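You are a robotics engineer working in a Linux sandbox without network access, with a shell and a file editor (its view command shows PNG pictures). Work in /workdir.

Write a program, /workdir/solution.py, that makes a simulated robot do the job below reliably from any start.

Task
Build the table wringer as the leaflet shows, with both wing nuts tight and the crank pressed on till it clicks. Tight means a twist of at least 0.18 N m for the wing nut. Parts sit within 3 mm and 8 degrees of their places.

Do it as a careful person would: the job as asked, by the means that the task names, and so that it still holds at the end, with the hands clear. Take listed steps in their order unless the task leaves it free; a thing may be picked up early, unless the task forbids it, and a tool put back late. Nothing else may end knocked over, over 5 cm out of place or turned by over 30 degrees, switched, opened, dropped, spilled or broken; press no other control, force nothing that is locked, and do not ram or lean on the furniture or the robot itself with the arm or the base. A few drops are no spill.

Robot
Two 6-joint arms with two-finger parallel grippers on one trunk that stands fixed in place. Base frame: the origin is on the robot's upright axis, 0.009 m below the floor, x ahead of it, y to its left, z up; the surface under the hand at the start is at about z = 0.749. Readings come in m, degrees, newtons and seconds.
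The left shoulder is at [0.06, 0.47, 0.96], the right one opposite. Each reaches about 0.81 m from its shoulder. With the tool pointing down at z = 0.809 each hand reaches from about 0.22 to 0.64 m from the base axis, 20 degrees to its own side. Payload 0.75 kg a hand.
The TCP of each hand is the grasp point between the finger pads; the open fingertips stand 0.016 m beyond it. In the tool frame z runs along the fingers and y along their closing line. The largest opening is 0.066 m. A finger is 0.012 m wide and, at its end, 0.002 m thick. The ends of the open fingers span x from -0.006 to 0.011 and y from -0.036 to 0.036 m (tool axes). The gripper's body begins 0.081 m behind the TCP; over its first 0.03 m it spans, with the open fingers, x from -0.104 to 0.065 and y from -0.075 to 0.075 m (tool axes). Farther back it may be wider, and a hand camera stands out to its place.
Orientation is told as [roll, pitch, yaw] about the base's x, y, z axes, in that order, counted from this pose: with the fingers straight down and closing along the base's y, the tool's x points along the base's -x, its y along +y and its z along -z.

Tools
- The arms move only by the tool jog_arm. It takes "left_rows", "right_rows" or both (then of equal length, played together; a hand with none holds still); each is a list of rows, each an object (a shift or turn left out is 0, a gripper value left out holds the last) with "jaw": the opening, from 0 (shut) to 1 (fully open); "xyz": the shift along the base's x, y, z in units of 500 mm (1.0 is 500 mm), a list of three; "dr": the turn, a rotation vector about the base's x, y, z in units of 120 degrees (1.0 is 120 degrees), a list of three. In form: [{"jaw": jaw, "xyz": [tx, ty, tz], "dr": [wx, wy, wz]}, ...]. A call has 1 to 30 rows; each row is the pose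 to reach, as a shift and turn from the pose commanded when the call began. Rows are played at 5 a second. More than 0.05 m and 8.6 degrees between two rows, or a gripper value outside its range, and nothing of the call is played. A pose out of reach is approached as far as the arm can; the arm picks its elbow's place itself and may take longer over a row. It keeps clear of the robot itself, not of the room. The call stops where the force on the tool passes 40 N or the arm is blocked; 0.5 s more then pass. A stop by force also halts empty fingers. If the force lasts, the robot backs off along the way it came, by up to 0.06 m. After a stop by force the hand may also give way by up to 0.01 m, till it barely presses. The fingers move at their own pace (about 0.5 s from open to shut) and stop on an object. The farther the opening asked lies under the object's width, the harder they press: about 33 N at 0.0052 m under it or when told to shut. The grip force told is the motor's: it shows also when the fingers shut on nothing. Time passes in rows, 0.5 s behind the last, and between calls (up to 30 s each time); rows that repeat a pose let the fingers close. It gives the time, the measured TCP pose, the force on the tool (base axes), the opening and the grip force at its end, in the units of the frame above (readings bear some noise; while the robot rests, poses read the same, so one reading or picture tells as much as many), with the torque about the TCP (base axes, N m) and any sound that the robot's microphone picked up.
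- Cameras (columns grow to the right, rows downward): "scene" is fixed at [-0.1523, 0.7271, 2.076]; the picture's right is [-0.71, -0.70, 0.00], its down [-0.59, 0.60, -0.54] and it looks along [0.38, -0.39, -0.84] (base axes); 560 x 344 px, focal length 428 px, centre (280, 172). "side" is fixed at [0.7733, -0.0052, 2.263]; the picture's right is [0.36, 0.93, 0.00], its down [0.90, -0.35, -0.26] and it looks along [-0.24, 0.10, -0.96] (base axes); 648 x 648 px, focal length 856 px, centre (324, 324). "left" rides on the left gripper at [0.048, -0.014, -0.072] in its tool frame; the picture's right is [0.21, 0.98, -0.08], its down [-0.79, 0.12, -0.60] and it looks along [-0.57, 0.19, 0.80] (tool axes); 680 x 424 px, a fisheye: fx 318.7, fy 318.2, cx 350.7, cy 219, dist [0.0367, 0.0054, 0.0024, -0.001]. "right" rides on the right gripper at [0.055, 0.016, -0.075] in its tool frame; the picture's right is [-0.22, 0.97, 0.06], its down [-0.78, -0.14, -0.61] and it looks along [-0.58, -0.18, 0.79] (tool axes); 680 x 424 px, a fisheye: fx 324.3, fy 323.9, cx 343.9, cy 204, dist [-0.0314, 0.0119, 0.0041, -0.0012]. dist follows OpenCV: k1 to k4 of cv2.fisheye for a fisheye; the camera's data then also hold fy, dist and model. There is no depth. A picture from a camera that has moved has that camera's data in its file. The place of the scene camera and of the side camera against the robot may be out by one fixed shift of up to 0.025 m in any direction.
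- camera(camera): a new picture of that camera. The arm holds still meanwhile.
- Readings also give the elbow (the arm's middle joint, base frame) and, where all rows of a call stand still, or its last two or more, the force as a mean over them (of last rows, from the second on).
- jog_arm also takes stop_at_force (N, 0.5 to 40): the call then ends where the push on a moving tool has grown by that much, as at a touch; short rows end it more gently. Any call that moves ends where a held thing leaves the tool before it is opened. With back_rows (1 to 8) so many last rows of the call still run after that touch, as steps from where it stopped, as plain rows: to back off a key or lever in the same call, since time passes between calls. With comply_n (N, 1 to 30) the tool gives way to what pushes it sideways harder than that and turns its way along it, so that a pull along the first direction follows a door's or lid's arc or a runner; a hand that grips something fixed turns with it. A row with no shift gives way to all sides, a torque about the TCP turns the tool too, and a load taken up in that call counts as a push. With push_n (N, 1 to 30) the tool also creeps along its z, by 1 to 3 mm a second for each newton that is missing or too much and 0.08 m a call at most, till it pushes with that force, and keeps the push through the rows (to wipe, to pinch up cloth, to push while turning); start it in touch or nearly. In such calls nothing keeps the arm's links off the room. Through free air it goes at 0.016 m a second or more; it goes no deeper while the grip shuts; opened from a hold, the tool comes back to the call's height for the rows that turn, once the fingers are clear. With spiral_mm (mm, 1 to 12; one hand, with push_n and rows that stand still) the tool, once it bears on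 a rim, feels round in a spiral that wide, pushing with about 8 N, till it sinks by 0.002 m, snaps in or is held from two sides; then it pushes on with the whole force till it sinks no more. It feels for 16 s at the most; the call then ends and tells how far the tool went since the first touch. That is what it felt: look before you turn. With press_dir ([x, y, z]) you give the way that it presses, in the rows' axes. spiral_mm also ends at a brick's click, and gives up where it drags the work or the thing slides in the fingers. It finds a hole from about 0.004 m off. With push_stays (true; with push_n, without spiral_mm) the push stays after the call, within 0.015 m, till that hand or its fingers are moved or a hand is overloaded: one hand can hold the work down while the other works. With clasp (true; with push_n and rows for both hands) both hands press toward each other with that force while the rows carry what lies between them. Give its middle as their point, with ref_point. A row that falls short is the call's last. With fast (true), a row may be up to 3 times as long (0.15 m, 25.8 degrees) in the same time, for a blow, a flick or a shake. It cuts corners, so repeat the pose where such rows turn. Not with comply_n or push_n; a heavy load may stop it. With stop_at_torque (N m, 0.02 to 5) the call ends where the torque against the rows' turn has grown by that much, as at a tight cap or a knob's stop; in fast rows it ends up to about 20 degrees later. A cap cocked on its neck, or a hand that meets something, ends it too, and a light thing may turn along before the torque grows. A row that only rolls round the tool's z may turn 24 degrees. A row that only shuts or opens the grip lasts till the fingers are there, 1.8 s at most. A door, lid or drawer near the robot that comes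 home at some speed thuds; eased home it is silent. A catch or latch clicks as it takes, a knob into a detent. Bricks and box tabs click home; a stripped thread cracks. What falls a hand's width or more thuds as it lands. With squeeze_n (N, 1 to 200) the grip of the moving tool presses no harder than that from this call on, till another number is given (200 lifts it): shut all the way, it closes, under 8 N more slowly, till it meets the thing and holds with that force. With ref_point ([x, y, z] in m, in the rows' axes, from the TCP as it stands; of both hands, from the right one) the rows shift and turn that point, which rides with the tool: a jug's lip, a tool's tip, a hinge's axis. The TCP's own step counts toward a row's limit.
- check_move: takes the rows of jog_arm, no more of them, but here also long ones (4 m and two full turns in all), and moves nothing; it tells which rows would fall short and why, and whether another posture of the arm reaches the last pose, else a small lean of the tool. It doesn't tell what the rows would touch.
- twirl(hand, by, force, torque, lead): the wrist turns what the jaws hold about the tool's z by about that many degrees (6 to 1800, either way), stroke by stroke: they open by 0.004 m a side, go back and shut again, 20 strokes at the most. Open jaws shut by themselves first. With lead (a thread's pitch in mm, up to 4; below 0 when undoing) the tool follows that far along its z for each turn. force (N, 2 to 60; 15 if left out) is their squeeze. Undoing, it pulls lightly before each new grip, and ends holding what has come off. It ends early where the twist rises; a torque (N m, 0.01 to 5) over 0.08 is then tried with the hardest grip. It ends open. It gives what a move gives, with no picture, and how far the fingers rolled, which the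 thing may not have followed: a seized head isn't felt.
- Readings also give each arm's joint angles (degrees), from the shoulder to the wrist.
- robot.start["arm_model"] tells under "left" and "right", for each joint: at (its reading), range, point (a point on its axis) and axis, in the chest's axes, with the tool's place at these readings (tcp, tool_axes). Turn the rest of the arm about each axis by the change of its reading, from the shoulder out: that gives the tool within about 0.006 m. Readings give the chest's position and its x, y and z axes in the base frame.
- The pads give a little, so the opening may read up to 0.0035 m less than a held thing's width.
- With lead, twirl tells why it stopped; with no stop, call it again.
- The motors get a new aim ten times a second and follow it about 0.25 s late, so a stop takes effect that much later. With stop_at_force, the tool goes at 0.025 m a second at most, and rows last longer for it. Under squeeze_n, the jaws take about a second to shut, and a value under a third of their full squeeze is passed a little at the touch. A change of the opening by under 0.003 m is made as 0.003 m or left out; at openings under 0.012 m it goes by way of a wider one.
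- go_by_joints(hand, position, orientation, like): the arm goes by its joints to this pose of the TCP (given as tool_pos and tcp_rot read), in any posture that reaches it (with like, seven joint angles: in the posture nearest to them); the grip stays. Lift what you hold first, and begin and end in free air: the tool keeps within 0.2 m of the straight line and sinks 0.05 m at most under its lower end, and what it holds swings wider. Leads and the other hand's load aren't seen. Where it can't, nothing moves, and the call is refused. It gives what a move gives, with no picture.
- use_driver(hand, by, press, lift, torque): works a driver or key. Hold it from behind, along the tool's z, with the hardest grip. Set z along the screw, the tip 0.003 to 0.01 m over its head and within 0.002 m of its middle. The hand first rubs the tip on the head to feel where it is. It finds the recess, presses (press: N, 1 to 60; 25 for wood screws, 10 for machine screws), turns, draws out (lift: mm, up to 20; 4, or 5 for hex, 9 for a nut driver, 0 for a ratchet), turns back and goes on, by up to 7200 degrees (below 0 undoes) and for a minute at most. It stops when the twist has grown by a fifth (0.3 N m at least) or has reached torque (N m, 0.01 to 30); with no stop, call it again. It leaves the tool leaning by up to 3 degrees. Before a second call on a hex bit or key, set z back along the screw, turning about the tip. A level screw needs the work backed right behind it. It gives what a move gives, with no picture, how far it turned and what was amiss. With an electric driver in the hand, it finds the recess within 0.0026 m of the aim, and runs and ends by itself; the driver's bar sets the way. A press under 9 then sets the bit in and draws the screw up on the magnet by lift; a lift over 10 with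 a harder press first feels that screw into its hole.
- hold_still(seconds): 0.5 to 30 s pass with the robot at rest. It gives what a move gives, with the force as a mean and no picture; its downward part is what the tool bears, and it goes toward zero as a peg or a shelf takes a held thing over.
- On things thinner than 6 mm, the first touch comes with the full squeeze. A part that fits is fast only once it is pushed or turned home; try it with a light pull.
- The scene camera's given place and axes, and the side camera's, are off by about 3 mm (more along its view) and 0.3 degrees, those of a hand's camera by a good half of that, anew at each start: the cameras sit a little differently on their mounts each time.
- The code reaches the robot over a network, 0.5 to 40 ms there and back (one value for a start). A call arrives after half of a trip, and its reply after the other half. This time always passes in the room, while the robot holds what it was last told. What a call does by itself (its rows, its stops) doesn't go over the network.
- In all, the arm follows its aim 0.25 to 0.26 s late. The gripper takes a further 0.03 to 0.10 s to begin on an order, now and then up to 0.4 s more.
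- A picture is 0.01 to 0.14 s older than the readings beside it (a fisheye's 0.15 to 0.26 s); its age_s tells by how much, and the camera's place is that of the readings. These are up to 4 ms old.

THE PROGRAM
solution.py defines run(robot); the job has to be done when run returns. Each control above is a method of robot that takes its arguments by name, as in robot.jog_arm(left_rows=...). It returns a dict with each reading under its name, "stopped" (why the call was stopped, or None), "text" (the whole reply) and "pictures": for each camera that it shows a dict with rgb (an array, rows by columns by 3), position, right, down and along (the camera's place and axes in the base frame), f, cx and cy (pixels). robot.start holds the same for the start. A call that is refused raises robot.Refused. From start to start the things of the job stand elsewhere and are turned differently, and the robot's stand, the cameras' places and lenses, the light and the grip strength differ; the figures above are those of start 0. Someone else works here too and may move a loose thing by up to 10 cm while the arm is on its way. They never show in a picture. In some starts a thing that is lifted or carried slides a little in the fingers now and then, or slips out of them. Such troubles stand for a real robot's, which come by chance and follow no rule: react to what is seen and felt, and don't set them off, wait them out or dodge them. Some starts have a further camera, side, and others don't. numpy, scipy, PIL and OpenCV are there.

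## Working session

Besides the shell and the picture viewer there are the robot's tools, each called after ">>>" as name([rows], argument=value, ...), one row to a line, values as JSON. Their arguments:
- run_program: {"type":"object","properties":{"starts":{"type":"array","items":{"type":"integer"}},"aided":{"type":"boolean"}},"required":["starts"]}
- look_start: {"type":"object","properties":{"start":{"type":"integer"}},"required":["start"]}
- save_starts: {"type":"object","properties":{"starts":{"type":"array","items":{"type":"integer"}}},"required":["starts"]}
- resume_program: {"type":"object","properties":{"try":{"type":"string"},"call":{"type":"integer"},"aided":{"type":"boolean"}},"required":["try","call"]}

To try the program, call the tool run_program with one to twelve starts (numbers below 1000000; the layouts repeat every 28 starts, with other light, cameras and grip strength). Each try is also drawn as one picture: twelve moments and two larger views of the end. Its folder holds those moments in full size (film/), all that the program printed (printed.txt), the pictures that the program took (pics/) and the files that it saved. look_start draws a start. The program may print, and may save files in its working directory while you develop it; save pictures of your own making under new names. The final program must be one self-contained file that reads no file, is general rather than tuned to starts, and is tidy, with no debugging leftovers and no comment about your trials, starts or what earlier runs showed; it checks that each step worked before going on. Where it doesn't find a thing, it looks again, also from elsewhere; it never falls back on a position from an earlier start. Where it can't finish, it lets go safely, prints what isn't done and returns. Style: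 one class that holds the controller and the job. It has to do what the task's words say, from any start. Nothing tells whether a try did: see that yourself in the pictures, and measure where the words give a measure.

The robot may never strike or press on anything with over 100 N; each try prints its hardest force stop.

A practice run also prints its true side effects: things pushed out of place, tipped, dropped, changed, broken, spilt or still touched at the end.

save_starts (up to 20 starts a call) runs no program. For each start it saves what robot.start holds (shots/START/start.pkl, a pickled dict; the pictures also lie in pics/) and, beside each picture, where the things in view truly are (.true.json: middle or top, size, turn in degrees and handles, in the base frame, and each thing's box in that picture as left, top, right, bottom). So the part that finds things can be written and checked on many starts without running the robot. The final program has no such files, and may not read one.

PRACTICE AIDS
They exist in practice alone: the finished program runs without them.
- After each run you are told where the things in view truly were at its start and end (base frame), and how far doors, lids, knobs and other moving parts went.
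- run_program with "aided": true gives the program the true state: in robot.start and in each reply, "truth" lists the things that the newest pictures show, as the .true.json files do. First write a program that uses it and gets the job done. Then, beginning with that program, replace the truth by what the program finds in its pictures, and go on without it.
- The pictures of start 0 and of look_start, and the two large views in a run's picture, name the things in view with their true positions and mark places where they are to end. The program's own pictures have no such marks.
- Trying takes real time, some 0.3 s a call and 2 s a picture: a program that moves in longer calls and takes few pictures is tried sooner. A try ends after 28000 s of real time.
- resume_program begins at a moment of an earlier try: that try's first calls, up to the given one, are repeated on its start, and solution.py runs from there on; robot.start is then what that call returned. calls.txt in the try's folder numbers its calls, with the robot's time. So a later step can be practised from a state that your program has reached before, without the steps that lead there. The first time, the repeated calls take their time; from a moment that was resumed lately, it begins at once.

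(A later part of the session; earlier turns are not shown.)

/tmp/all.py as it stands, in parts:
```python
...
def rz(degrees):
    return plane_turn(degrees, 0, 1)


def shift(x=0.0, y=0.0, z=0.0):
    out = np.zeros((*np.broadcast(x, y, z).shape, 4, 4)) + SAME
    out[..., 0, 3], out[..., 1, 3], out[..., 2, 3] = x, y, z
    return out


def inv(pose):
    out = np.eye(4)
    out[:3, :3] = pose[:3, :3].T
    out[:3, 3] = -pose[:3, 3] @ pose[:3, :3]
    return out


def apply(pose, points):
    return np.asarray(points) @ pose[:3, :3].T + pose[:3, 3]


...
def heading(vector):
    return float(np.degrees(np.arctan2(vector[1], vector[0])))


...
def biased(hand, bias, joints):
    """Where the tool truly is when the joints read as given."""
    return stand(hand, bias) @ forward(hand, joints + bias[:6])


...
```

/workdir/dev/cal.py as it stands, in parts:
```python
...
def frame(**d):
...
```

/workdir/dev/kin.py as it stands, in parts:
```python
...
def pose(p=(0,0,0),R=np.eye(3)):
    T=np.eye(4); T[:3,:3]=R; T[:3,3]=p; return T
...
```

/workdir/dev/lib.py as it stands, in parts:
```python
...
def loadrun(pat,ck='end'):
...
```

```bash
cd /workdir/dev; cat lib.py; sed -n 130,229p ../src/c_parts.py; grep -n "def payload" -A12 ../src/d_arm.py
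```

```text
import sys,time,glob,os,re
from util import *
SRC=''.join(open(f).read() for f in sorted(glob.glob('/workdir/src/*.py'))); open('/tmp/all.py','w').write(SRC); exec(compile(SRC,'/tmp/all.py','exec'))
np.set_printoptions(suppress=True,precision=2,linewidth=200)
def tr(L,name):
    out=[]
    for r in L:
        for t in r['truth']:
            if name in t['name'] and not any(norm(np.subtract(t['centre'],u['centre']))<.004 for u in out): out.append(t)
    return out
def tpose(o): return shift(*o['centre'][:2],o['foot_top_z'][0])@rz(o['yaw'])
def draw(v,items,z=2,crop=None,gam=.7,others=()):
    im=zoom((255*(v.rgb[...,::-1]/255.)**gam).astype(np.uint8),z); c=(340*z,212*z)
    for n,(form,T) in enumerate(items):
        o=edges_in(v,form,T,list(others)+[it for m,it in enumerate(items) if m!=n],1.5)
        for p in o.pixels: cv2.circle(im,tuple(np.round((p+.5)*z-.5).astype(int).tolist()),1 if z>=2 else 0,[(255,0,255),(255,255,0),(0,0,255)][n%3],-1)
        if n==0: c=project(v.lens,apply(inv(v.pose)@T,form.centre))*z
    return cv2.getRectSubPix(im,crop,(float(c[0]),float(c[1]))) if crop else im
def label(im,t): cv2.putText(im,t,(3,14),0,.45,(0,0,0),3); cv2.putText(im,t,(3,14),0,.45,(255,255,255),1); return im
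def loadrun(pat,ck='end'):
    d=sorted(glob.glob('/workdir/runs/'+pat))[-1]; J=WringerJob.__new__(WringerJob); J.__dict__.update(pickle.load(open(sorted(glob.glob(d+'/ck_%s*'%ck))[-1],'rb')))
    V,seen=pickle.load(open(d+'/views.pkl','rb')); J.dir=d
    for h in HANDS:
        F=sorted(glob.glob(d+'/pics/*%s*.png'%h),key=lambda f:[int(a) for a in re.findall(r'\d+',os.path.basename(f))]); W=[v for v in V if v.hand==h]
        for v,f in zip(W,F[len(F)-len(W):]): v.file=f
    J.kinds=make_kinds(J.scale); WringerJob.trace=lambda *a:None
    for t in J.things:
        if t.kind.name in STAGES or t is J.frame: t.kind=J.kinds[t.kind.name]
    return J,V,seen
def dev(J,v):
    if v.rgb is None: v.rgb=np.ascontiguousarray(cv2.imread(v.file)[...,::-1])
    return J.develop(v)
def topview(J,S,st=.003):
    x,y=np.mgrid[.95:.12:-st,1.0:-.75:-st]; im=np.ascontiguousarray((np.exp(mosaic(S,np.dstack([x,y,0*x+J.table]))[0])-8).astype(np.uint8)[...,::-1]); px=lambda p:(round((1.0-p[1])/st),round((.95-p[0])/st))
    cv2.polylines(im,[np.array([px(apply(J.plot,[a*.35,b*.7,0])) for a,b in((1,1),(1,-1),(-1,-1),(-1,1))])],True,(0,0,255),1)
    for t in J.things:
        if t.pose is not None:
            cv2.polylines(im,[cv2.convexHull(np.array([px(p) for p in corners_of(t)]))],True,(255,0,255),1)
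            if getattr(t.kind,'small',0): cv2.putText(im,t.kind.name[:2],px(middle(t)+[0,-.025,0]),0,.4,(255,0,0),1)
    return im
PAL=np.float32([(0,0,0),(90,90,90),(0,200,0),(255,0,255),(20,70,130),(0,220,255),(0,0,255),(200,255,200),(255,120,0),(255,255,255),(60,0,0)])
def oddsim(v): return np.clip(v.odds/255.@PAL,0,255).astype(np.uint8)
def grips_for(name):
    about = (*LEANS, 52, -52, 90, -90, 132, -132)
    if name == "frame":
        return [grip for s in SIDES for grip in pinches((CHEEK, s * 19, 128), rz(90), 20, room=9)]
    if name == "pan":
        return [*(grip for x in (-16, 0, 16)
                  for grip in pinches((x, 43.8, 12), SAME, 2.5, seating=15, cost=abs(x) / 50)),
                *pinches((98.8, 0, 9), rz(90), 2.5, seating=-1, cost=4)]
    if "roller" in name:
        return [grip for x in (-9, 0, 9)
                for grip in pinches((x, 0, -6), SAME, 40, LEANS, 15, abs(x) / 20)]
    if name == "bar":
        return [grip for x in (-25, 0, 25) for slant in (0, 13, -13)
                for grip in pinches((x, 0, 9 if slant else 7.5), rx(slant), 32, room=6,
                                    seating=20 - abs(x), cost=(abs(x) + abs(slant)) / 6)]
    if name == "bearing":
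        return [*pinches((0, 0, 10), rz(90), 31, about, 15),
                *pinches((13, 0, 10), SAME, 34, about, -1, 1.5)]
    if name == "brass block":
        return [*pinches((0, 0, 22), rz(90), 31, about, 30),
                *pinches((13, 0, 20), SAME, 34, about, -1, 2)]
    if name == "buffer":
        return pinches((0, 0, 9.7), SAME, 21, about[:11], 15)
    if name == "wing nut":
        leans = (*LEANS[1:], *(s * lean for lean in (52, 65, 80, 95, 115, 135) for s in SIDES))
        return [*pinches((0, 0, 11), SAME, 36.5, (0,), room=6),
                *pinches((0, 0, 15.5), SAME, 36.5, leans, -1, room=6)]
    if name == "crank":
        hub = [(10, 0, (0, -20)), (8, 0, (15,)), (9, 15, (0, 20)), (7.5, 15, (27,)), (7, 15, (34,))]
        handle = [(62, roll, (0, 20, 35)) for roll in (0, 20, -20)]
        grips = [grip for s in SIDES
                 for x, width, cost, places in ((0, 26, 0, hub), (56, 21.7, 3, handle))
                 for z, roll, leans in places
                 for grip in pinches((x, 0, z), rz(-s * roll) @ rx(s * 90) @ rz(s * 90), width,
                                     leans, cost=cost, room=6)]
        for grip in grips:   # it goes on by its hub, with the hand leaning away from the wringer
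            grip.seats = grip.point[0] == 0 and grip.turn[2, 2] < -0.4
        return grips
    return []


def clamp_paths(scale):
    """From either side, the open tool's way astride the crank's cheek and hub.

    It ends with the inner fingertip on the shaft.
    """
    way = MM * np.array([(-5, -62, 28), (-5, -52, 22), (-5, -44, 16), (-5, -38, 12), (-5, -24, 9),
                         (0, -22, 8), (0, 2, 5), (0, 0, 0)])
    return np.array([shift(*(way * [1, side, 1] + np.array([CHEEK - 10, 0, 85.5]) * scale * MM).T)
                     @ rx(65 * side) @ ry(2) @ rz(-95 * side) @ DOWN
                     @ shift(2.6 * MM, side * OPEN / 2, -16 * MM) for side in SIDES])


def twins_of(name, period, scale):
    """The turns after which a thing looks and works the same."""
    twins = [rz(yaw) for yaw in range(0, 360, period)]
    if "roller" in name:
        twins = [twin @ rx(roll) for roll in (0, 14, -14, 28, -28) for twin in twins]
    if name == "buffer":
        twins += [shift(z=19.5 * MM * scale) @ rx(180) @ twin for twin in twins[::6]]
    return np.array(twins)


def make_kinds(scale):
    """The kinds of things at the kit's scale.

    A kind looks the same after a turn by its period about its z; it lies on the table in one of
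    its lies, usually the first, with some wobble in height, roll and pitch. Its marks are the
    solids that tell its two ends apart; its clarity is low if it may mirror the dark hand.
    """
    def kind(name, solids, count, period, turns=(SAME,), wobble=(1.5, 0.4, 0.4), raised=0, marks=()):
        small = max(norm(item.corners).max() for item in solids) < 60
        form, lies = shape(solids, scale, 1.5 if small else 4), []
        for turn in turns:
            corners = apply(turn, form.corners)
            middle = (corners.min(0) + corners.max(0)) / 2 * (not raised)
            lies.append(shift(*-middle[:2], raised * scale * MM - corners[:, 2].min()) @ turn)
        return name, Record(name=name, form=form, count=count, period=period, lies=lies,
                            wobble=wobble, small=small, grips=sized(grips_for(name), scale),
                            twins=twins_of(name, period, scale), weight=WEIGHTS.get(name, 0) * scale ** 3,
                            marks=shape(marks, scale, 1.5) if marks else None,
                            clarity=0.7 if name == "brass block" else 1)

    frame, bar = frame_solids(), bar_solids()
    return dict([
        kind("frame", frame, 1, 360, marks=[item for item in frame if item.paint == "steel"]),
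        kind("leaflet", leaflet_solids(), 1, 360, wobble=(2, 2, 0.5)),
        kind("bar", bar, 1, 360, marks=[item for item in bar if item.paint == "black"]),
        kind("grey roller", roller_solids("grey", 156), 1, 180, wobble=(3, 0.01, 1), raised=5),
        kind("pan", pan_solids(), 1, 180),
        kind("cream roller", roller_solids("cream", 180), 1, 360, wobble=(3, 0.01, 1), raised=5,
             marks=[lathe((0, 0, 0), 0, [(160, 5), (180, 5)], "steel")]),
        kind("rest", rest_solids(), 1, 180),
        kind("crank", crank_solids(), 1, 360, ry(4.5) @ rx(np.array([87.7, -87.7])), (1.5, 2, 2)),
        kind("buffer", tube(11, 4.3, 19.5, "red"), 2, 30, (SAME, ry(90))),
        kind("brass block", block_solids(), 2, 180, (SAME, rx(90), ry(90))),
        kind("bearing", bearing_solids(), 2, 180, (SAME, rx(90), ry(90), rx(180))),
        kind("wing nut", nut_solids(), 2, 180, (ry(95), SAME), (1.5, 8, 3)),
    ])

47:def payload(joints):
48-    """The weight at the tool that the shoulder can just lift."""
49-    _, shoulder, elbow, twist, pitch, _ = np.radians(np.moveaxis(joints, -1, 0))
50-    slope = shoulder + elbow
51-    spans = np.stack([UPPER_ARM * np.sin(shoulder + np.radians(ELBOW_BEND)), FOREARM * np.sin(slope),
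52-                      HAND * (np.sin(slope) * np.cos(pitch) + np.cos(slope) * np.sin(pitch) * np.cos(twist))], -1)
53-    return (SHOULDER_TORQUE - spans @ OWN_WEIGHTS) / np.maximum(spans.sum(-1), 0.1)
54-
55-
56-def leeway(joints):
57-    """Degrees left to the nearest joint limit."""
58-    return np.minimum(joints - JOINT_LOW, JOINT_HIGH - joints).min(-1)
59-
```

```bash
cd /workdir/dev; ./lo 067_start146 579 720 'xxx' | cut -c1-130
```

```text
 0 0 == checkpoint find cpu 0
 579 867 frame frame s33 w31 n324 [-1.1 -0.5 0.1 -0.2 0.3 -0.3] 
 579 867 seated buffe s26 w25 n56 [-1 0 -0.6 -0.5 -0.5 0 ] 
 579 867 SEAT buffe [0.2 -1.2 -0.3 0.8 -0.5 0 ] [-0.6 -1.9 0.3] tilt 2 yaw 140.0 z [0.912, 0.933]
 579 867 == checkpoint bar1 cpu 123
 579 867 LEG bar left cost 0.2 at [295.3 576.2 756.6] tilt 15 seat
 581 871 lying bar s68 w68 n158 [-0.6 -4.4 -1.1 -0.2 -0.1 0.2] 
 583 872 lying bar s66 w65 n161 [-0.4 0.2 -0.5 0 -0.2 0 ] 
 585 875 grasp bar [0.7 -1 0.3 -0.3 0.2 -0.3] 
 588 877 load bar s70 w46 n95 [-1.6 0 0.3 0 -0.2 -0.2] dw -0.3
 590 884 load bar s64 w42 n90 [-2.1 0.1 0 -0.2 0.2 -0.1] dw -0.3
 590 884 frame frame s65 w56 n98 [-0.7 0.4 -0.2 0.2 0 0 ] 
 590 884 lineup bar [2.8 -2.7 10.5 -0.5 -0.1 0 ] 
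 593 886 load bar s67 w41 n92 [-1.3 0.1 -0.1 0 0.3 -0.1] dw -0.3
 593 886 frame frame s53 w49 n121 [-0.7 0.3 -0.6 0.1 0.1 -0.1] 
 593 886 lineup bar [0.6 -1.1 -0.6 -0.8 0.3 0.4] 
 594 889 lower 18 bar [-0.4 1.9 8.1 1.1 0.2 0.3] 
 596 890 load bar s64 w42 n96 [-0.9 0 -0.2 -0.2 0.5 -0.1] dw -0.3
 596 890 frame frame s51 w43 n119 [-0.5 0.4 -0.6 0.1 0.1 -0.1] 
 596 890 lineup bar [1.6 -1.4 -2.1 0.2 0.5 0.2] 
 597 892 lower 18 bar [0.4 1.3 8.2 0.8 0.1 0.1] 
 598 894 lower 18 bar [0 1.2 8.4 0.7 0.3 0.2] 
 600 895 load bar s63 w43 n97 [-0.2 0 -0.1 -0.2 0.3 0 ] dw -0.2
 600 895 frame frame s51 w45 n112 [-0.8 0.6 -0.4 0.1 0.1 -0.1] 
 600 895 lineup bar [1.3 -0.4 -2.6 0 0.3 0.1] 
 601 898 lower 18 bar [-1.3 2.2 7.9 0.9 0.1 0.4] 
 602 900 lower 18 bar [-0.5 1.8 8 0.8 0.3 -0.1] 
 603 902 lower 18 bar [0.2 2.2 7.9 0.8 0.5 0.1] 
 605 903 load bar s64 w40 n95 [-0.1 0 -0.2 -0.1 0.2 0 ] dw -0.2
 605 903 frame frame s54 w51 n118 [-0.5 0.1 -0.7 0.1 0.1 -0.1] 
 605 903 lineup bar [-1.2 -0.9 2.7 0.2 0.5 0.2] 
 606 906 lower 18 bar [0.1 1.4 8.3 0.9 0.1 0.1] 
 607 908 lower 18 bar [-0.9 1.8 8.5 0.7 0.2 -0.1] 
 608 910 lower 18 bar [-0.4 2.5 8.4 0.8 0.2 0.1] 
 609 912 lower 18 bar [0 1.2 8.2 0.9 -0.3 0.2] 
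 610 913 SETBACK it does not go in [fit_part>advance>insert]
 616 923 down bar [3 -0.2 -1.6 -0.3 -0.3 0 ] 
 618 926 LEG bar left cost 0.3 at [328.9 411.7 755.4] tilt 15 seat
 620 928 lying bar s49 w48 n159 [3.1 5.5 -0.9 0.1 0 0 ] 
 622 929 lying bar s51 w49 n163 [0.2 -0.4 -0.2 0 0 -0.1] 
 624 932 grasp bar [-1.2 0.1 1 0.2 0.5 0.2] 
 627 934 load bar s57 w36 n101 [-1.1 -0.1 0.2 -0.2 -0.1 0.2] dw -0.3
 629 938 load bar s64 w41 n96 [-1.6 0.1 -0.2 -0.1 0.4 -0.2] dw -0.3
 629 938 frame frame s65 w55 n101 [-0.6 0.2 -0.2 0.2 0 -0.1] 
 629 938 lineup bar [-2.9 -2.7 10.9 -0.7 0.3 0 ] 
 631 939 load bar s67 w43 n99 [-1.2 0.1 0 -0.2 0.2 -0.1] dw -0.3
 631 939 frame frame s54 w44 n90 [-0.2 0.6 0 0.2 0 -0.1] 
 631 939 lineup bar [2.5 0.3 -1.1 -0.3 0.8 0.2] 
 634 942 load bar s63 w41 n102 [-0.6 0 0 0.1 0.1 0 ] dw -0.3
 634 942 frame frame s51 w40 n101 [-0.7 0.5 -0.4 0.2 0.1 -0.1] 
 634 942 lineup bar [0.4 -0.2 -3.6 -0.5 0.5 0.4] 
 635 944 lower 18 bar [-0.1 2.2 8.2 0.7 0 -0.2] 
 637 945 load bar s69 w47 n89 [0.1 0.3 1 -0.1 -0.2 0.1] dw -0.3
 637 945 frame frame s53 w43 n73 [-0.4 0.8 0.3 0.1 0 -0.1] 
 637 945 lineup bar [-0.8 2.7 0.4 0.4 0 -0.4] 
 640 947 load bar s63 w42 n102 [-0.6 -0.3 -1.1 -0.2 0.6 -0.3] dw -0.3
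 640 947 frame frame s54 w54 n120 [-0.5 0.4 -0.4 0.2 0.1 -0.1] 
 640 947 lineup bar [-1.2 -1.5 -0.3 0.3 0.8 0 ] 
 641 950 lower 18 bar [0.6 1.6 8.4 1 -0.3 0 ] 
 642 952 lower 18 bar [1.5 3.2 8.4 1.1 -0.4 0.2] 
 644 953 load bar s67 w46 n107 [0.9 -0.1 0.1 0.2 0.6 0.1] dw -0.3
 644 953 frame frame s55 w49 n69 [-0.3 0.4 -0.1 0.1 0 -0.1] 
 644 953 lineup bar [1.1 2.6 2.7 0.1 0.5 0.4] 
 646 954 load bar s64 w41 n111 [0 0 -0.1 0 0 0 ] dw -0.3
 646 954 frame frame s52 w42 n80 [-0.4 0.5 0 0.1 0.1 -0.1] 
 646 954 lineup bar [0.2 -0.3 1.8 0.1 0.6 0.3] 
 647 957 lower 18 bar [0.6 1.5 7.7 0.9 0 -0.1] 
 648 959 lower 18 bar [0.7 0.7 7.8 1.1 -0.1 -0.2] 
 649 961 lower 18 bar [1.9 1.3 5.2 1 0 -0.1] 
 651 962 load bar s66 w46 n102 [-0.3 0 -0.1 -0.4 -0.4 -0.3] dw -0.2
 651 962 frame frame s55 w45 n109 [-0.4 0.7 0 0.3 0.1 -0.1] 
 651 962 lineup bar [0.3 -1.5 1.1 0.8 -0.5 0.2] 
 652 965 lower 18 bar [-0.7 2.4 7.6 1 0 0.1] 
 653 967 lower 18 bar [-0.4 1.1 7.8 1 -0.1 -0.1] 
 654 969 lower 18 bar [-0.8 1.2 7.6 1.1 0.3 0.1] 
 655 971 lower 18 bar [2.4 0 4.8 0.7 -0.4 -0.3] 
 656 972 lower -1 bar [3.4 2.2 14.3 1.5 0.1 -0.6] 
 657 974 SETBACK it does not go in [fit_part>advance>insert]
 662 983 down bar [3.1 -1.4 1.4 -0.5 -1 -0.2] 
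 664 985 LEG bar left cost 0.3 at [328.9 411.7 755.4] tilt 15 seat
 666 987 lying bar s47 w47 n161 [2.9 4.4 -0.4 0.2 0 -0.1] 
 668 989 lying bar s50 w48 n164 [-0.1 -0.8 -0.5 0 0 0 ] 
 669 990 grasp bar [-0.6 -0.7 -0.7 0.1 -0.1 -0.1] 
 672 993 load bar s58 w37 n97 [-1.3 -0.1 0.2 0.1 -0.3 0.1] dw -0.3
 674 996 load bar s65 w41 n94 [-2.4 0.2 -0.1 0 0.5 -0.2] dw -0.3
 674 996 frame frame s57 w44 n91 [-0.4 0.5 0.1 0.1 0.1 -0.1] 
 674 996 lineup bar [3.8 -1.9 6 -0.2 0.5 0.1] 
 676 998 load bar s66 w39 n93 [-1.1 0.1 -0.1 -0.1 0.2 -0.1] dw -0.3
 676 998 frame frame s56 w54 n110 [-0.6 0.3 -0.4 0.2 0.1 -0.1] 
 676 998 lineup bar [-0.1 -0.5 0.7 -0.4 0.7 0.4] 
 677 1000 lower 18 bar [-0.5 1.4 7.9 0.8 0.2 -0.1] 
 679 1001 load bar s66 w39 n92 [-0.3 0 -0.2 -0.4 0.3 -0.1] dw -0.3
 679 1001 frame frame s53 w42 n108 [-0.7 0.4 -0.3 0.1 0 -0.1] 
 679 1001 lineup bar [0.3 -0.3 -0.1 0.2 0.3 -0.2] 
 680 1004 lower 18 bar [-1.3 1.3 7.7 0.8 0.2 0 ] 
 681 1006 lower 18 bar [-1.8 2.3 8 0.8 0.3 0.2] 
 683 1007 load bar s66 w40 n94 [-0.1 0 -0.1 -0.2 0.2 -0.1] dw -0.2
 683 1007 frame frame s54 w46 n114 [-0.4 0.9 -0.4 0.2 0.1 -0.1] 
 683 1007 lineup bar [-1.6 -0.7 -1.7 -0.1 0.4 0.3] 
 684 1009 lower 18 bar [-0.9 1.1 8.2 0.7 0.2 0.1] 
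 685 1012 lower 18 bar [-0.7 1.6 8 1 0.3 -0.1] 
 686 1014 lower 18 bar [-0.4 2.7 7.9 1.1 0.3 0.3] 
 688 1015 load bar s64 w42 n99 [-0.3 0 -0.2 -0.2 0.3 0 ] dw -0.2
 688 1015 frame frame s53 w44 n86 [-0.5 0.4 -0.2 0.1 0.1 -0.1] 
 688 1015 lineup bar [-0.9 0.5 2.8 0.5 0.5 0.2] 
 689 1017 lower 18 bar [-1.2 1.6 7.7 0.8 0.1 0.3] 
 690 1019 lower 18 bar [-0.3 1 7.7 0.7 0.4 0 ] 
 691 1022 lower 18 bar [-0.4 2.4 7.7 1.2 0.3 0 ] 
 692 1024 lower 18 bar [0.2 2 7.6 0.8 0 0.2] 
 693 1025 SETBACK it does not go in [fit_part>advance>insert]
 699 1035 down bar [0.5 -1 -2.5 -0.1 -0.2 0 ] 
 701 1037 LEG bar left cost 0.3 at [328.9 411.7 755.4] tilt 15 seat
 703 1039 lying bar s49 w49 n161 [0.6 5 -0.7 0.1 0 -0.1] 
 705 1041 lying bar s50 w47 n162 [0.4 -0.8 -0.3 0.1 0 0 ] 
 707 1043 grasp bar [0 -1.7 0.2 -0.3 0.3 0.2] 
 710 1046 load bar s57 w35 n95 [-0.8 -0.1 0.1 -0.3 -0.3 0.3] dw -0.3
 712 1049 load bar s65 w42 n95 [-2.4 0.2 -0.1 -0.1 0.5 -0.2] dw -0.3
 712 1049 frame frame s56 w49 n95 [-0.5 0.5 0 0.1 0.1 -0.1] 
 712 1049 lineup bar [1.6 -1 3.5 -0.4 0.2 0.2] 
 713 1052 lower 18 bar [-1 2.2 7.9 0.6 0.6 0.3] 
 715 1053 load bar s62 w42 n95 [-1.1 0 -0.2 -0.1 -0.1 -0.2] dw -0.3
 715 1053 frame frame s52 w41 n112 [-0.5 0.7 -0.6 0.2 0.1 -0.1] 
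 715 1053 lineup bar [1.3 -0.7 -0.7 -0.3 0.3 0 ] 
 716 1055 lower 18 bar [0.8 1.6 8.6 0.6 -0.2 0.2] 
 717 1057 lower 18 bar [-0.7 2.6 8 0.9 0.1 0.5] 
 719 1058 load bar s67 w43 n92 [-0.2 0 -0.1 -0.2 0.4 -0.2] dw -0.2
 719 1058 frame frame s55 w50 n109 [-0.4 0.6 -0.5 0.2 0.1 -0.1] 
 719 1058 lineup bar [0.7 -0.4 -1.3 -0.2 0.3 0.2] 
 720 1061 lower 18 bar [0 1.9 8 1 0 0.4] 
The wringer is built.
```

```bash
cd /workdir/dev; python - <<'E'
from lib import *
J,V,seen=loadrun('067_start146','bar1')
print(J.scale, heading(J.frame.pose[:3,0]))
for n,T in seen:
    if 585<n<1060:
        f=[o for o in T if 'frame' in o['name']]; b=[o for o in T if 'top bar' in o['name']]
        v=[v for v in V if v.n==n]
        if f and b and v and v[0].load=='bar':
            f,b,v=f[0],b[0],v[0]
            F=shift(*f['centre'][:2],f['foot_top_z'][0])@rz(heading(J.frame.pose[:3,0]))
            p=apply(inv(F),np.array(b['centre']))*1e3
            if abs(p[0])<20: print(n,p,f['yaw'],b['yaw'],b['tilt'],f['size'],b['size']) if n<600 else print(n,p,f['yaw'],b['yaw'],b['tilt'],end=' | ')
E
grep -a "lineup bar" ../runs/067_start146/out.txt | tr -s ' ' | cut -d' ' -f2,6- | tr '\n' '|' | cut -c1-2500; ./tl 067_start146 593 600 634 676
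```

```text
1.0321134287660656 -100.23770355386675
590 [  0.53  -2.95 239.  ] -100.0 -100.0 1 [0.322, 0.141, 0.214] [0.322, 0.064, 0.015]
593 [ -2.95  -0.53 228.  ] -100.0 -100.0 1 [0.322, 0.141, 0.214] [0.322, 0.064, 0.015]
596 [ -2.77  -1.52 226.  ] -100.0 -100.0 0 [0.322, 0.141, 0.214] [0.322, 0.064, 0.015]
600 [ -2.95  -0.53 226.  ] -100.0 -100.0 0 | 605 [ -5.9   -1.07 231.  ] -100.0 -100.0 0 | 629 [ -4.56  -2.86 239.  ] -100.0 -100.0 1 | 631 [ -1.16   0.81 228.  ] -100.0 -100.0 1 | 634 [ -3.13   0.45 225.  ] -100.0 -100.0 1 | 637 [ -5.45   2.06 231.  ] -100.0 -100.0 0 | 640 [ -5.9   -1.07 228.  ] -100.0 -100.0 0 | 644 [ -2.5   2.6 232. ] -100.0 -100.0 0 | 646 [ -4.11   0.27 231.  ] -100.0 -100.0 0 | 651 [ -3.76  -1.7  230.  ] -100.0 -100.0 1 | 674 [  0.36  -1.97 235.  ] -100.0 -100.0 0 | 676 [ -3.94  -0.71 229.  ] -100.0 -100.0 1 | 679 [ -3.94  -0.71 228.  ] -100.0 -100.0 0 | 683 [ -6.08  -0.08 227.  ] -100.0 -100.0 0 | 688 [ -6.26   0.9  232.  ] -100.0 -100.0 1 | 712 [ -0.98  -0.18 232.  ] -100.0 -100.0 1 | 715 [ -2.95  -0.53 228.  ] -100.0 -100.0 1 | 719 [ -3.13   0.45 227.  ] -100.0 -100.0 0 | 724 [ -4.11   0.27 229.  ] -100.0 -100.0 0 | 747 [  0.  -0. 235.] -100.0 -100.0 1 | 749 [ -3.13   0.45 228.  ] -100.0 -100.0 1 | 752 [ -3.94  -0.71 229.  ] -100.0 -100.0 0 | 756 [ -3.58  -2.68 227.  ] -100.0 -100.0 0 | 759 [ -5.28   1.08 229.  ] -100.0 -100.0 0 | 764 [ -4.47   2.24 233.  ] -100.0 -100.0 1 | 766 [ -5.1   0.1 226. ] -100.0 -100.0 0 | 789 [ -1.97  -0.36 236.  ] -100.0 -100.0 1 | 791 [ -3.13   0.45 230.  ] -100.0 -100.0 1 | 794 [ -1.79  -1.34 226.  ] -100.0 -100.0 0 | 796 [ -4.92  -0.89 228.  ] -100.0 -100.0 0 | 800 [ -4.29   1.26 226.  ] -100.0 -100.0 0 | 805 [ -6.71  -2.23 230.  ] -100.0 -100.0 0 | 808 [ -4.47   2.24 229.  ] -100.0 -100.0 0 | 832 [  0.53  -2.95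 236.  ] -100.0 -100.0 1 | 834 [ -4.29   1.26 228.  ] -100.0 -100.0 1 | 837 [ -4.11   0.27 229.  ] -100.0 -100.0 0 | 841 [ -3.94  -0.71 227.  ] -100.0 -100.0 0 | 846 [ -2.95  -0.53 232.  ] -100.0 -100.0 0 | 871 [  1.16  -0.81 237.  ] -100.0 -100.0 1 | 873 [ -3.13   0.45 227.  ] -100.0 -100.0 0 | 876 [ -4.11   0.27 231.  ] -100.0 -100.0 1 | 880 [ -5.1   0.1 226. ] -100.0 -100.0 0 | 885 [ -6.08  -0.08 231.  ] -100.0 -100.0 0 | 909 [ -0.81  -1.16 235.  ] -100.0 -100.0 1 | 912 [ -4.11   0.27 225.  ] -100.0 -100.0 1 | 915 [ -3.94  -0.71 230.  ] -100.0 -100.0 0 | 919 [ -4.92  -0.89 229.  ] -100.0 -100.0 0 | 924 [ -5.73  -2.05 230.  ] -100.0 -100.0 0 | 927 [ -4.11   0.27 230.  ] -100.0 -100.0 0 | 951 [  1.7   -3.76 236.  ] -100.0 -100.0 1 | 953 [ -3.31   1.43 228.  ] -100.0 -100.0 1 | 956 [ -5.1   0.1 228. ] -100.0 -100.0 0 | 960 [ -5.28   1.08 228.  ] -100.0 -100.0 0 | 965 [ -3.13   0.45 234.  ] -100.0 -100.0 1 | 989 [ -1.79  -1.34 236.  ] -100.0 -100.0 0 | 991 [ -3.13   0.45 229.  ] -100.0 -100.0 1 | 590 [ 2.8 -2.7 10.5 -0.5 -0.1 0. ] |593 [ 0.6 -1.1 -0.6 -0.8 0.3 0.4] |596 [ 1.6 -1.4 -2.1 0.2 0.5 0.2] |600 [ 1.3 -0.4 -2.6 -0. 0.3 0.1] |605 [-1.2 -0.9 2.7 0.2 0.5 0.2] |629 [-2.9 -2.7 10.9 -0.7 0.3 -0. ] |631 [ 2.5 0.3 -1.1 -0.3 0.8 0.2] |634 [ 0.4 -0.2 -3.6 -0.5 0.5 0.4] |637 [-0.8 2.7 0.4 0.4 0. -0.4] |640 [-1.2 -1.5 -0.3 0.3 0.8 0. ] |644 [1.1 2.6 2.7 0.1 0.5 0.4] |646 [ 0.2 -0.3 1.8 0.1 0.6 0.3] |651 [ 0.3 -1.5 1.1 0.8 -0.5 0.2] |674 [ 3.8 -1.9 6. -0.2 0.5 0.1] |676 [-0.1 -0.5 0.7 -0.4 0.7 0.4] |679 [ 0.3 -0.3 -0.1 0.2 0.3 -0.2] |683 [-1.6 -0.7 -1.7 -0.1 0.4 0.3] |688 [-0.9 0.5 2.8 0.5 0.5 0.2] |712 [ 1.6 -1. 3.5 -0.4 0.2 0.2] |715 [ 1.3 -0.7 -0.7 -0.3 0.3 -0. ] |719 [ 0.7 -0.4 -1.3 -0.2 0.3 0.2] |724 [1.1 0.6 0.4 0.3 0.3 0.3] |747 [ 2.4 -1.2 6.9 -0.4 0.2 -0.1] |749 [ 0.8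 0.7 -0.6 -0.4 0.9 0.2] |752 [ 0.5 -0.4 0.6 0. 0.4 0. ] |756 [ 1.3 -2.8 -1.5 0.1 0.5 0.2] |759 [-0.2 1. -0.5 0.4 1. 0.2] |764 [1.2 2.1 4. 0.3 0.3 0.2] |766 [-0.6 -0. -2.3 0.1 0.5 0. ] |789 [ 0.8 -1. 7.3 -0.7 0.1 0.2] |791 [ 0.4 0.1 1. -0.7 0.8 0.2] |794 [ 2.3 -1.8 -2.4 0.3 0.4 -0.1] |796 [-0.4 -1. -0.5 0.5 0.7 -0.1] |800 [ 0.7 0.9 -2.7 -0. 0.5 0.1] |805 [-1.9 -2.4 1.1 0.2 0.6 0.1] |808 [ 0.7 1.9 -0.1 0.3 0.9 0.1] |832 [ 3.2 -3. 7.3 -0.7 0.1 0.1] |834 [-0.4 0.6 -0.6 -0.7 0.8 -0.1] |837 [ 0.4 0.5 -0.3 -0. 0.6 0. ] |841 [ 0.6 -1.1 -1.5 0.4 0.3 0.4] |846 [ 1.1 -0.5 3.3 0.6 0.6 -0.2] |871 [ 3.9 -1.9 8.6 -0.5 0.2 0.1] |873 [ 0.4 -0.6 -0.8 -0.2 0.8 0.1] |876 [ 1. -0.2 1.6 0.7 0.5 0.4] |880 [-0.4 -0.1 -2.8 0.1 0.4 0.3] |885 [-2. -0.7 1.8 0.5 0.3 0.1] |909 [ 2.4 -1.2 6. -0.6 0.8 0.3] |912 [ 0.2 -0.1 -3.7 -0.4 0.4 0.2] |915 [ 0.7 -0.2 1.2 0.6 0.9 0.3] |919 [-0.8 -1.1 -0.3 0.1 0.5 -0.2] |924 [-1.4 -2. 0.9 0.2 0.2 0.3] |927 [-0.2 0.3 0.8 0.3 0.5 0.4] |951 [ 3.8 -4.2 8.2 -0.5 -0.3 -0.1] |953 [ 1.1 0.9 -0.9 -0.6 0.6 0.2] |956 [ 0.1 -0.2 -0.5 0.2 0.4 0. ] |960 [-0.3 1.3 -1. 0.2 0.7 0.4] |965 [ 1. -0. 5.5 0.5 0.2 0.2] |989 [ 1. -1.6 7.4 -0.2 0.2 0.4] |991 [ 0.7 0.4 -0. -0.3 1. 0.2] |
```

View /tmp/t.jpg

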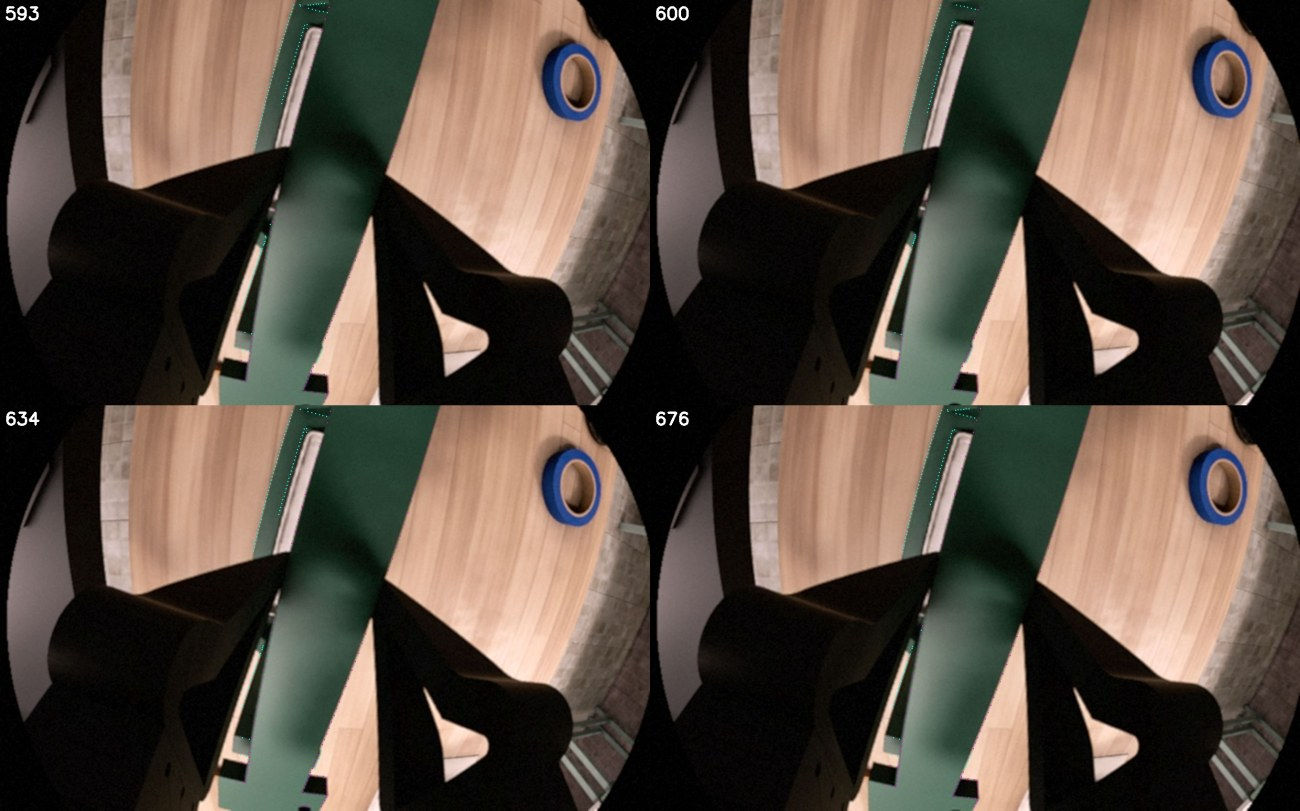

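```bash
cd /workdir/dev; cat > q28.py <<'E'
from lib import *
for d in sorted(glob.glob('/workdir/runs/06[1-9]_*')):
    try: J,V,seen=loadrun(os.path.basename(d),'bar1')
    except Exception as e: continue
    S=dict(seen); acc=np.zeros(6); rows=[]; first=None
    for l in open(d+'/out.txt',errors='ignore'):
        m=re.match(r'\s*(\d+)\s+\d+\s+(\w+).*?bar .*?\[(.*?)\]',l)
        if not m or 'SETB' in l: continue
        n,w,x=int(m[1]),m[2],np.array(m[3].split(),float)
        if w=='grasp': acc=np.zeros(6)
        if w=='load': acc=acc+x
        if w=='lineup' and n in S:
            f=[o for o in S[n] if 'frame' in o['name']]; b=[o for o in S[n] if 'top bar' in o['name']]
            if not(f and b): continue
            f,b=f[0],b[0]; F=shift(*f['centre'][:2],f['foot_top_z'][0])@rz(heading(J.frame.pose[:3,0])); p=apply(inv(F),np.array(b['centre']))*1e3
            v=[v for v in V if v.n==n][0]; T=inv(F)@biased(v.hand,v.bias,v.joints); s=np.sign(T[0,0]); lean=np.degrees(np.arcsin(T[0,2]*s))
            rows.append([(x[0]-p[0])*s,(x[1]-p[1])*s,acc[0],lean,(J.scale*.31-b['size'][0])*1e3/2])
    if rows: R=np.array(rows); print(os.path.basename(d),len(R),'est-true along toolx, y, acc, lean, halfLenErr',R[:4].mean(0).round(1), 'first',R[0,:3].round(1))
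E
python q28.py
```

```text
061_start1 4 est-true along toolx, y, acc, lean, halfLenErr [-1.7  0.9 -0.1 14.5 -0.7] first [-2.2  1.1 -0.1]
061_start13 16 est-true along toolx, y, acc, lean, halfLenErr [-0.3  0.4 -1.2 -0.3 -0.4] first [-0.4  0.8 -1.2]
061_start14 15 est-true along toolx, y, acc, lean, halfLenErr [-1.7  0.2 -1.8 14.8 -0.1] first [-1.2  0.4 -1.5]
061_start2 9 est-true along toolx, y, acc, lean, halfLenErr [-2.8  0.  -3.5 14.4 -0.5] first [-1.7  0.7 -3. ]
061_start27 5 est-true along toolx, y, acc, lean, halfLenErr [ 0.5  1.2  0.4 14.9 -0.4] first [-0.5  2.2 -0.4]
061_start4 2 est-true along toolx, y, acc, lean, halfLenErr [-1.  -0.6 -0.4 -0.2 -0.6] first [-0.8 -0.5 -0.5]
061_start6 4 est-true along toolx, y, acc, lean, halfLenErr [-1.3 -1.  -0.4 -0.5 -0.6] first [-1.5 -1.7 -0.3]
063_start10 2 est-true along toolx, y, acc, lean, halfLenErr [-0.2 -0.  -1.7 16.1 -0.8] first [ 0.1 -0.7 -1.7]
063_start11 2 est-true along toolx, y, acc, lean, halfLenErr [-2.1 -0.8 -1.8 15.2 -0.9] first [-1.9 -0.7 -1.6]
063_start12 2 est-true along toolx, y, acc, lean, halfLenErr [ 0.  -1.1  1.2 -0.  -1.3] first [-0.5 -0.9  1.2]
063_start7 3 est-true along toolx, y, acc, lean, halfLenErr [-0.   0.8  1.2  1.  -0.2] first [-0.3  0.7  1. ]
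063_start8 2 est-true along toolx, y, acc, lean, halfLenErr [-2.2  0.4 -2.7 15.8 -1. ] first [-1.9 -0.  -2.6]
064_start16 3 est-true along toolx, y, acc, lean, halfLenErr [-0.7 -1.4  0.1 14.9 -0.6] first [-0.3 -1.7  0.3]
064_start17 4 est-true along toolx, y, acc, lean, halfLenErr [-1.4  0.9 -0.8 -0.4 -0.6] first [-0.7  0.5 -0.7]
064_start19 2 est-true along toolx, y, acc, lean, halfLenErr [-3.1  0.3 -1.  -0.1 -1.5] first [-3.   0.6 -0.9]
064_start20 2 est-true along toolx, y, acc, lean, halfLenErr [ -1.6  -0.5   0.7 -15.   -0.8] first [-1.2 -0.4  0.9]
064_start21 3 est-true along toolx, y, acc, lean, halfLenErr [-2.4 -0.3 -1.9  0.2 -0.5] first [-1.8 -0.1 -1.3]
064_start23 2 est-true along toolx, y, acc, lean, halfLenErr [-2.6  0.3  0.8 -0.7 -0.1] first [-3.3  0.2  0.9]
065_start18 3 est-true along toolx, y, acc, lean, halfLenErr [-1.1 -0.9  0.  -0.4 -1.6] first [-1.2 -1.3 -0.1]
065_start24 2 est-true along toolx, y, acc, lean, halfLenErr [ -0.9   0.3   0.7 -14.   -1.1] first [-0.8  0.6  0.7]
065_start25 5 est-true along toolx, y, acc, lean, halfLenErr [-2.4  0.7 -0.5  1.  -1.5] first [-2.1  0.3 -0.3]
065_start26 3 est-true along toolx, y, acc, lean, halfLenErr [-3.  -0.2  0.1 -0.2 -1.8] first [-3.  -0.   0.1]
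065_start3 2 est-true along toolx, y, acc, lean, halfLenErr [-1.6 -0.3 -0.1 -0.2 -0.3] first [-1.6 -0.3  0.2]
065_start5 2 est-true along toolx, y, acc, lean, halfLenErr [-0.2  0.1  0.5  0.1 -1.5] first [-0.   0.2  0.5]
066_start115 2 est-true along toolx, y, acc, lean, halfLenErr [ 0.4 -0.3  0.8  0.2 -1.1] first [ 0.6 -0.   1. ]
066_start117 4 est-true along toolx, y, acc, lean, halfLenErr [-1.1 -0.4 -1.6 -0.8 -1.2] first [-1.6 -0.9 -1.5]
066_start125 2 est-true along toolx, y, acc, lean, halfLenErr [-1.5  0.5 -0.4  0.1 -2. ] first [-1.8  0.8 -0.4]
066_start130 2 est-true along toolx, y, acc, lean, halfLenErr [-0.4  0.9  0.7 14.1 -0.9] first [-0.8  1.3  0.6]
066_start134 2 est-true along toolx, y, acc, lean, halfLenErr [-1.6  0.8  1.   0.9 -1.3] first [-1.3  0.4  0.9]
066_start136 2 est-true along toolx, y, acc, lean, halfLenErr [-1.   1.3  1.5 -0.8 -1. ] first [-1.2  2.5  1.6]
067_start140 21 est-true along toolx, y, acc, lean, halfLenErr [-3.6 -0.5 -2.  -0.5 -0.9] first [-2.9  0.6 -1.7]
067_start141 14 est-true along toolx, y, acc, lean, halfLenErr [-10.1  -0.5  -9.8  14.1  -1. ] first [-6.2 -1.  -5.8]
067_start146 59 est-true along toolx, y, acc, lean, halfLenErr [-3.6  0.  -5.2 14.9 -1. ] first [-2.3 -0.3 -3.7]
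067_start148 4 est-true along toolx, y, acc, lean, halfLenErr [-2.3  0.1 -1.1 -0.7 -0.9] first [-2.5 -0.3 -0.9]
067_start150 4 est-true along toolx, y, acc, lean, halfLenErr [-2.  -0.3 -2.3 15.6 -1.2] first [-2.2 -0.  -2.1]
067_start155 2 est-true along toolx, y, acc, lean, halfLenErr [-1.4 -0.8  0.5  0.7 -0.8] first [-1.3 -1.1  0.5]
```

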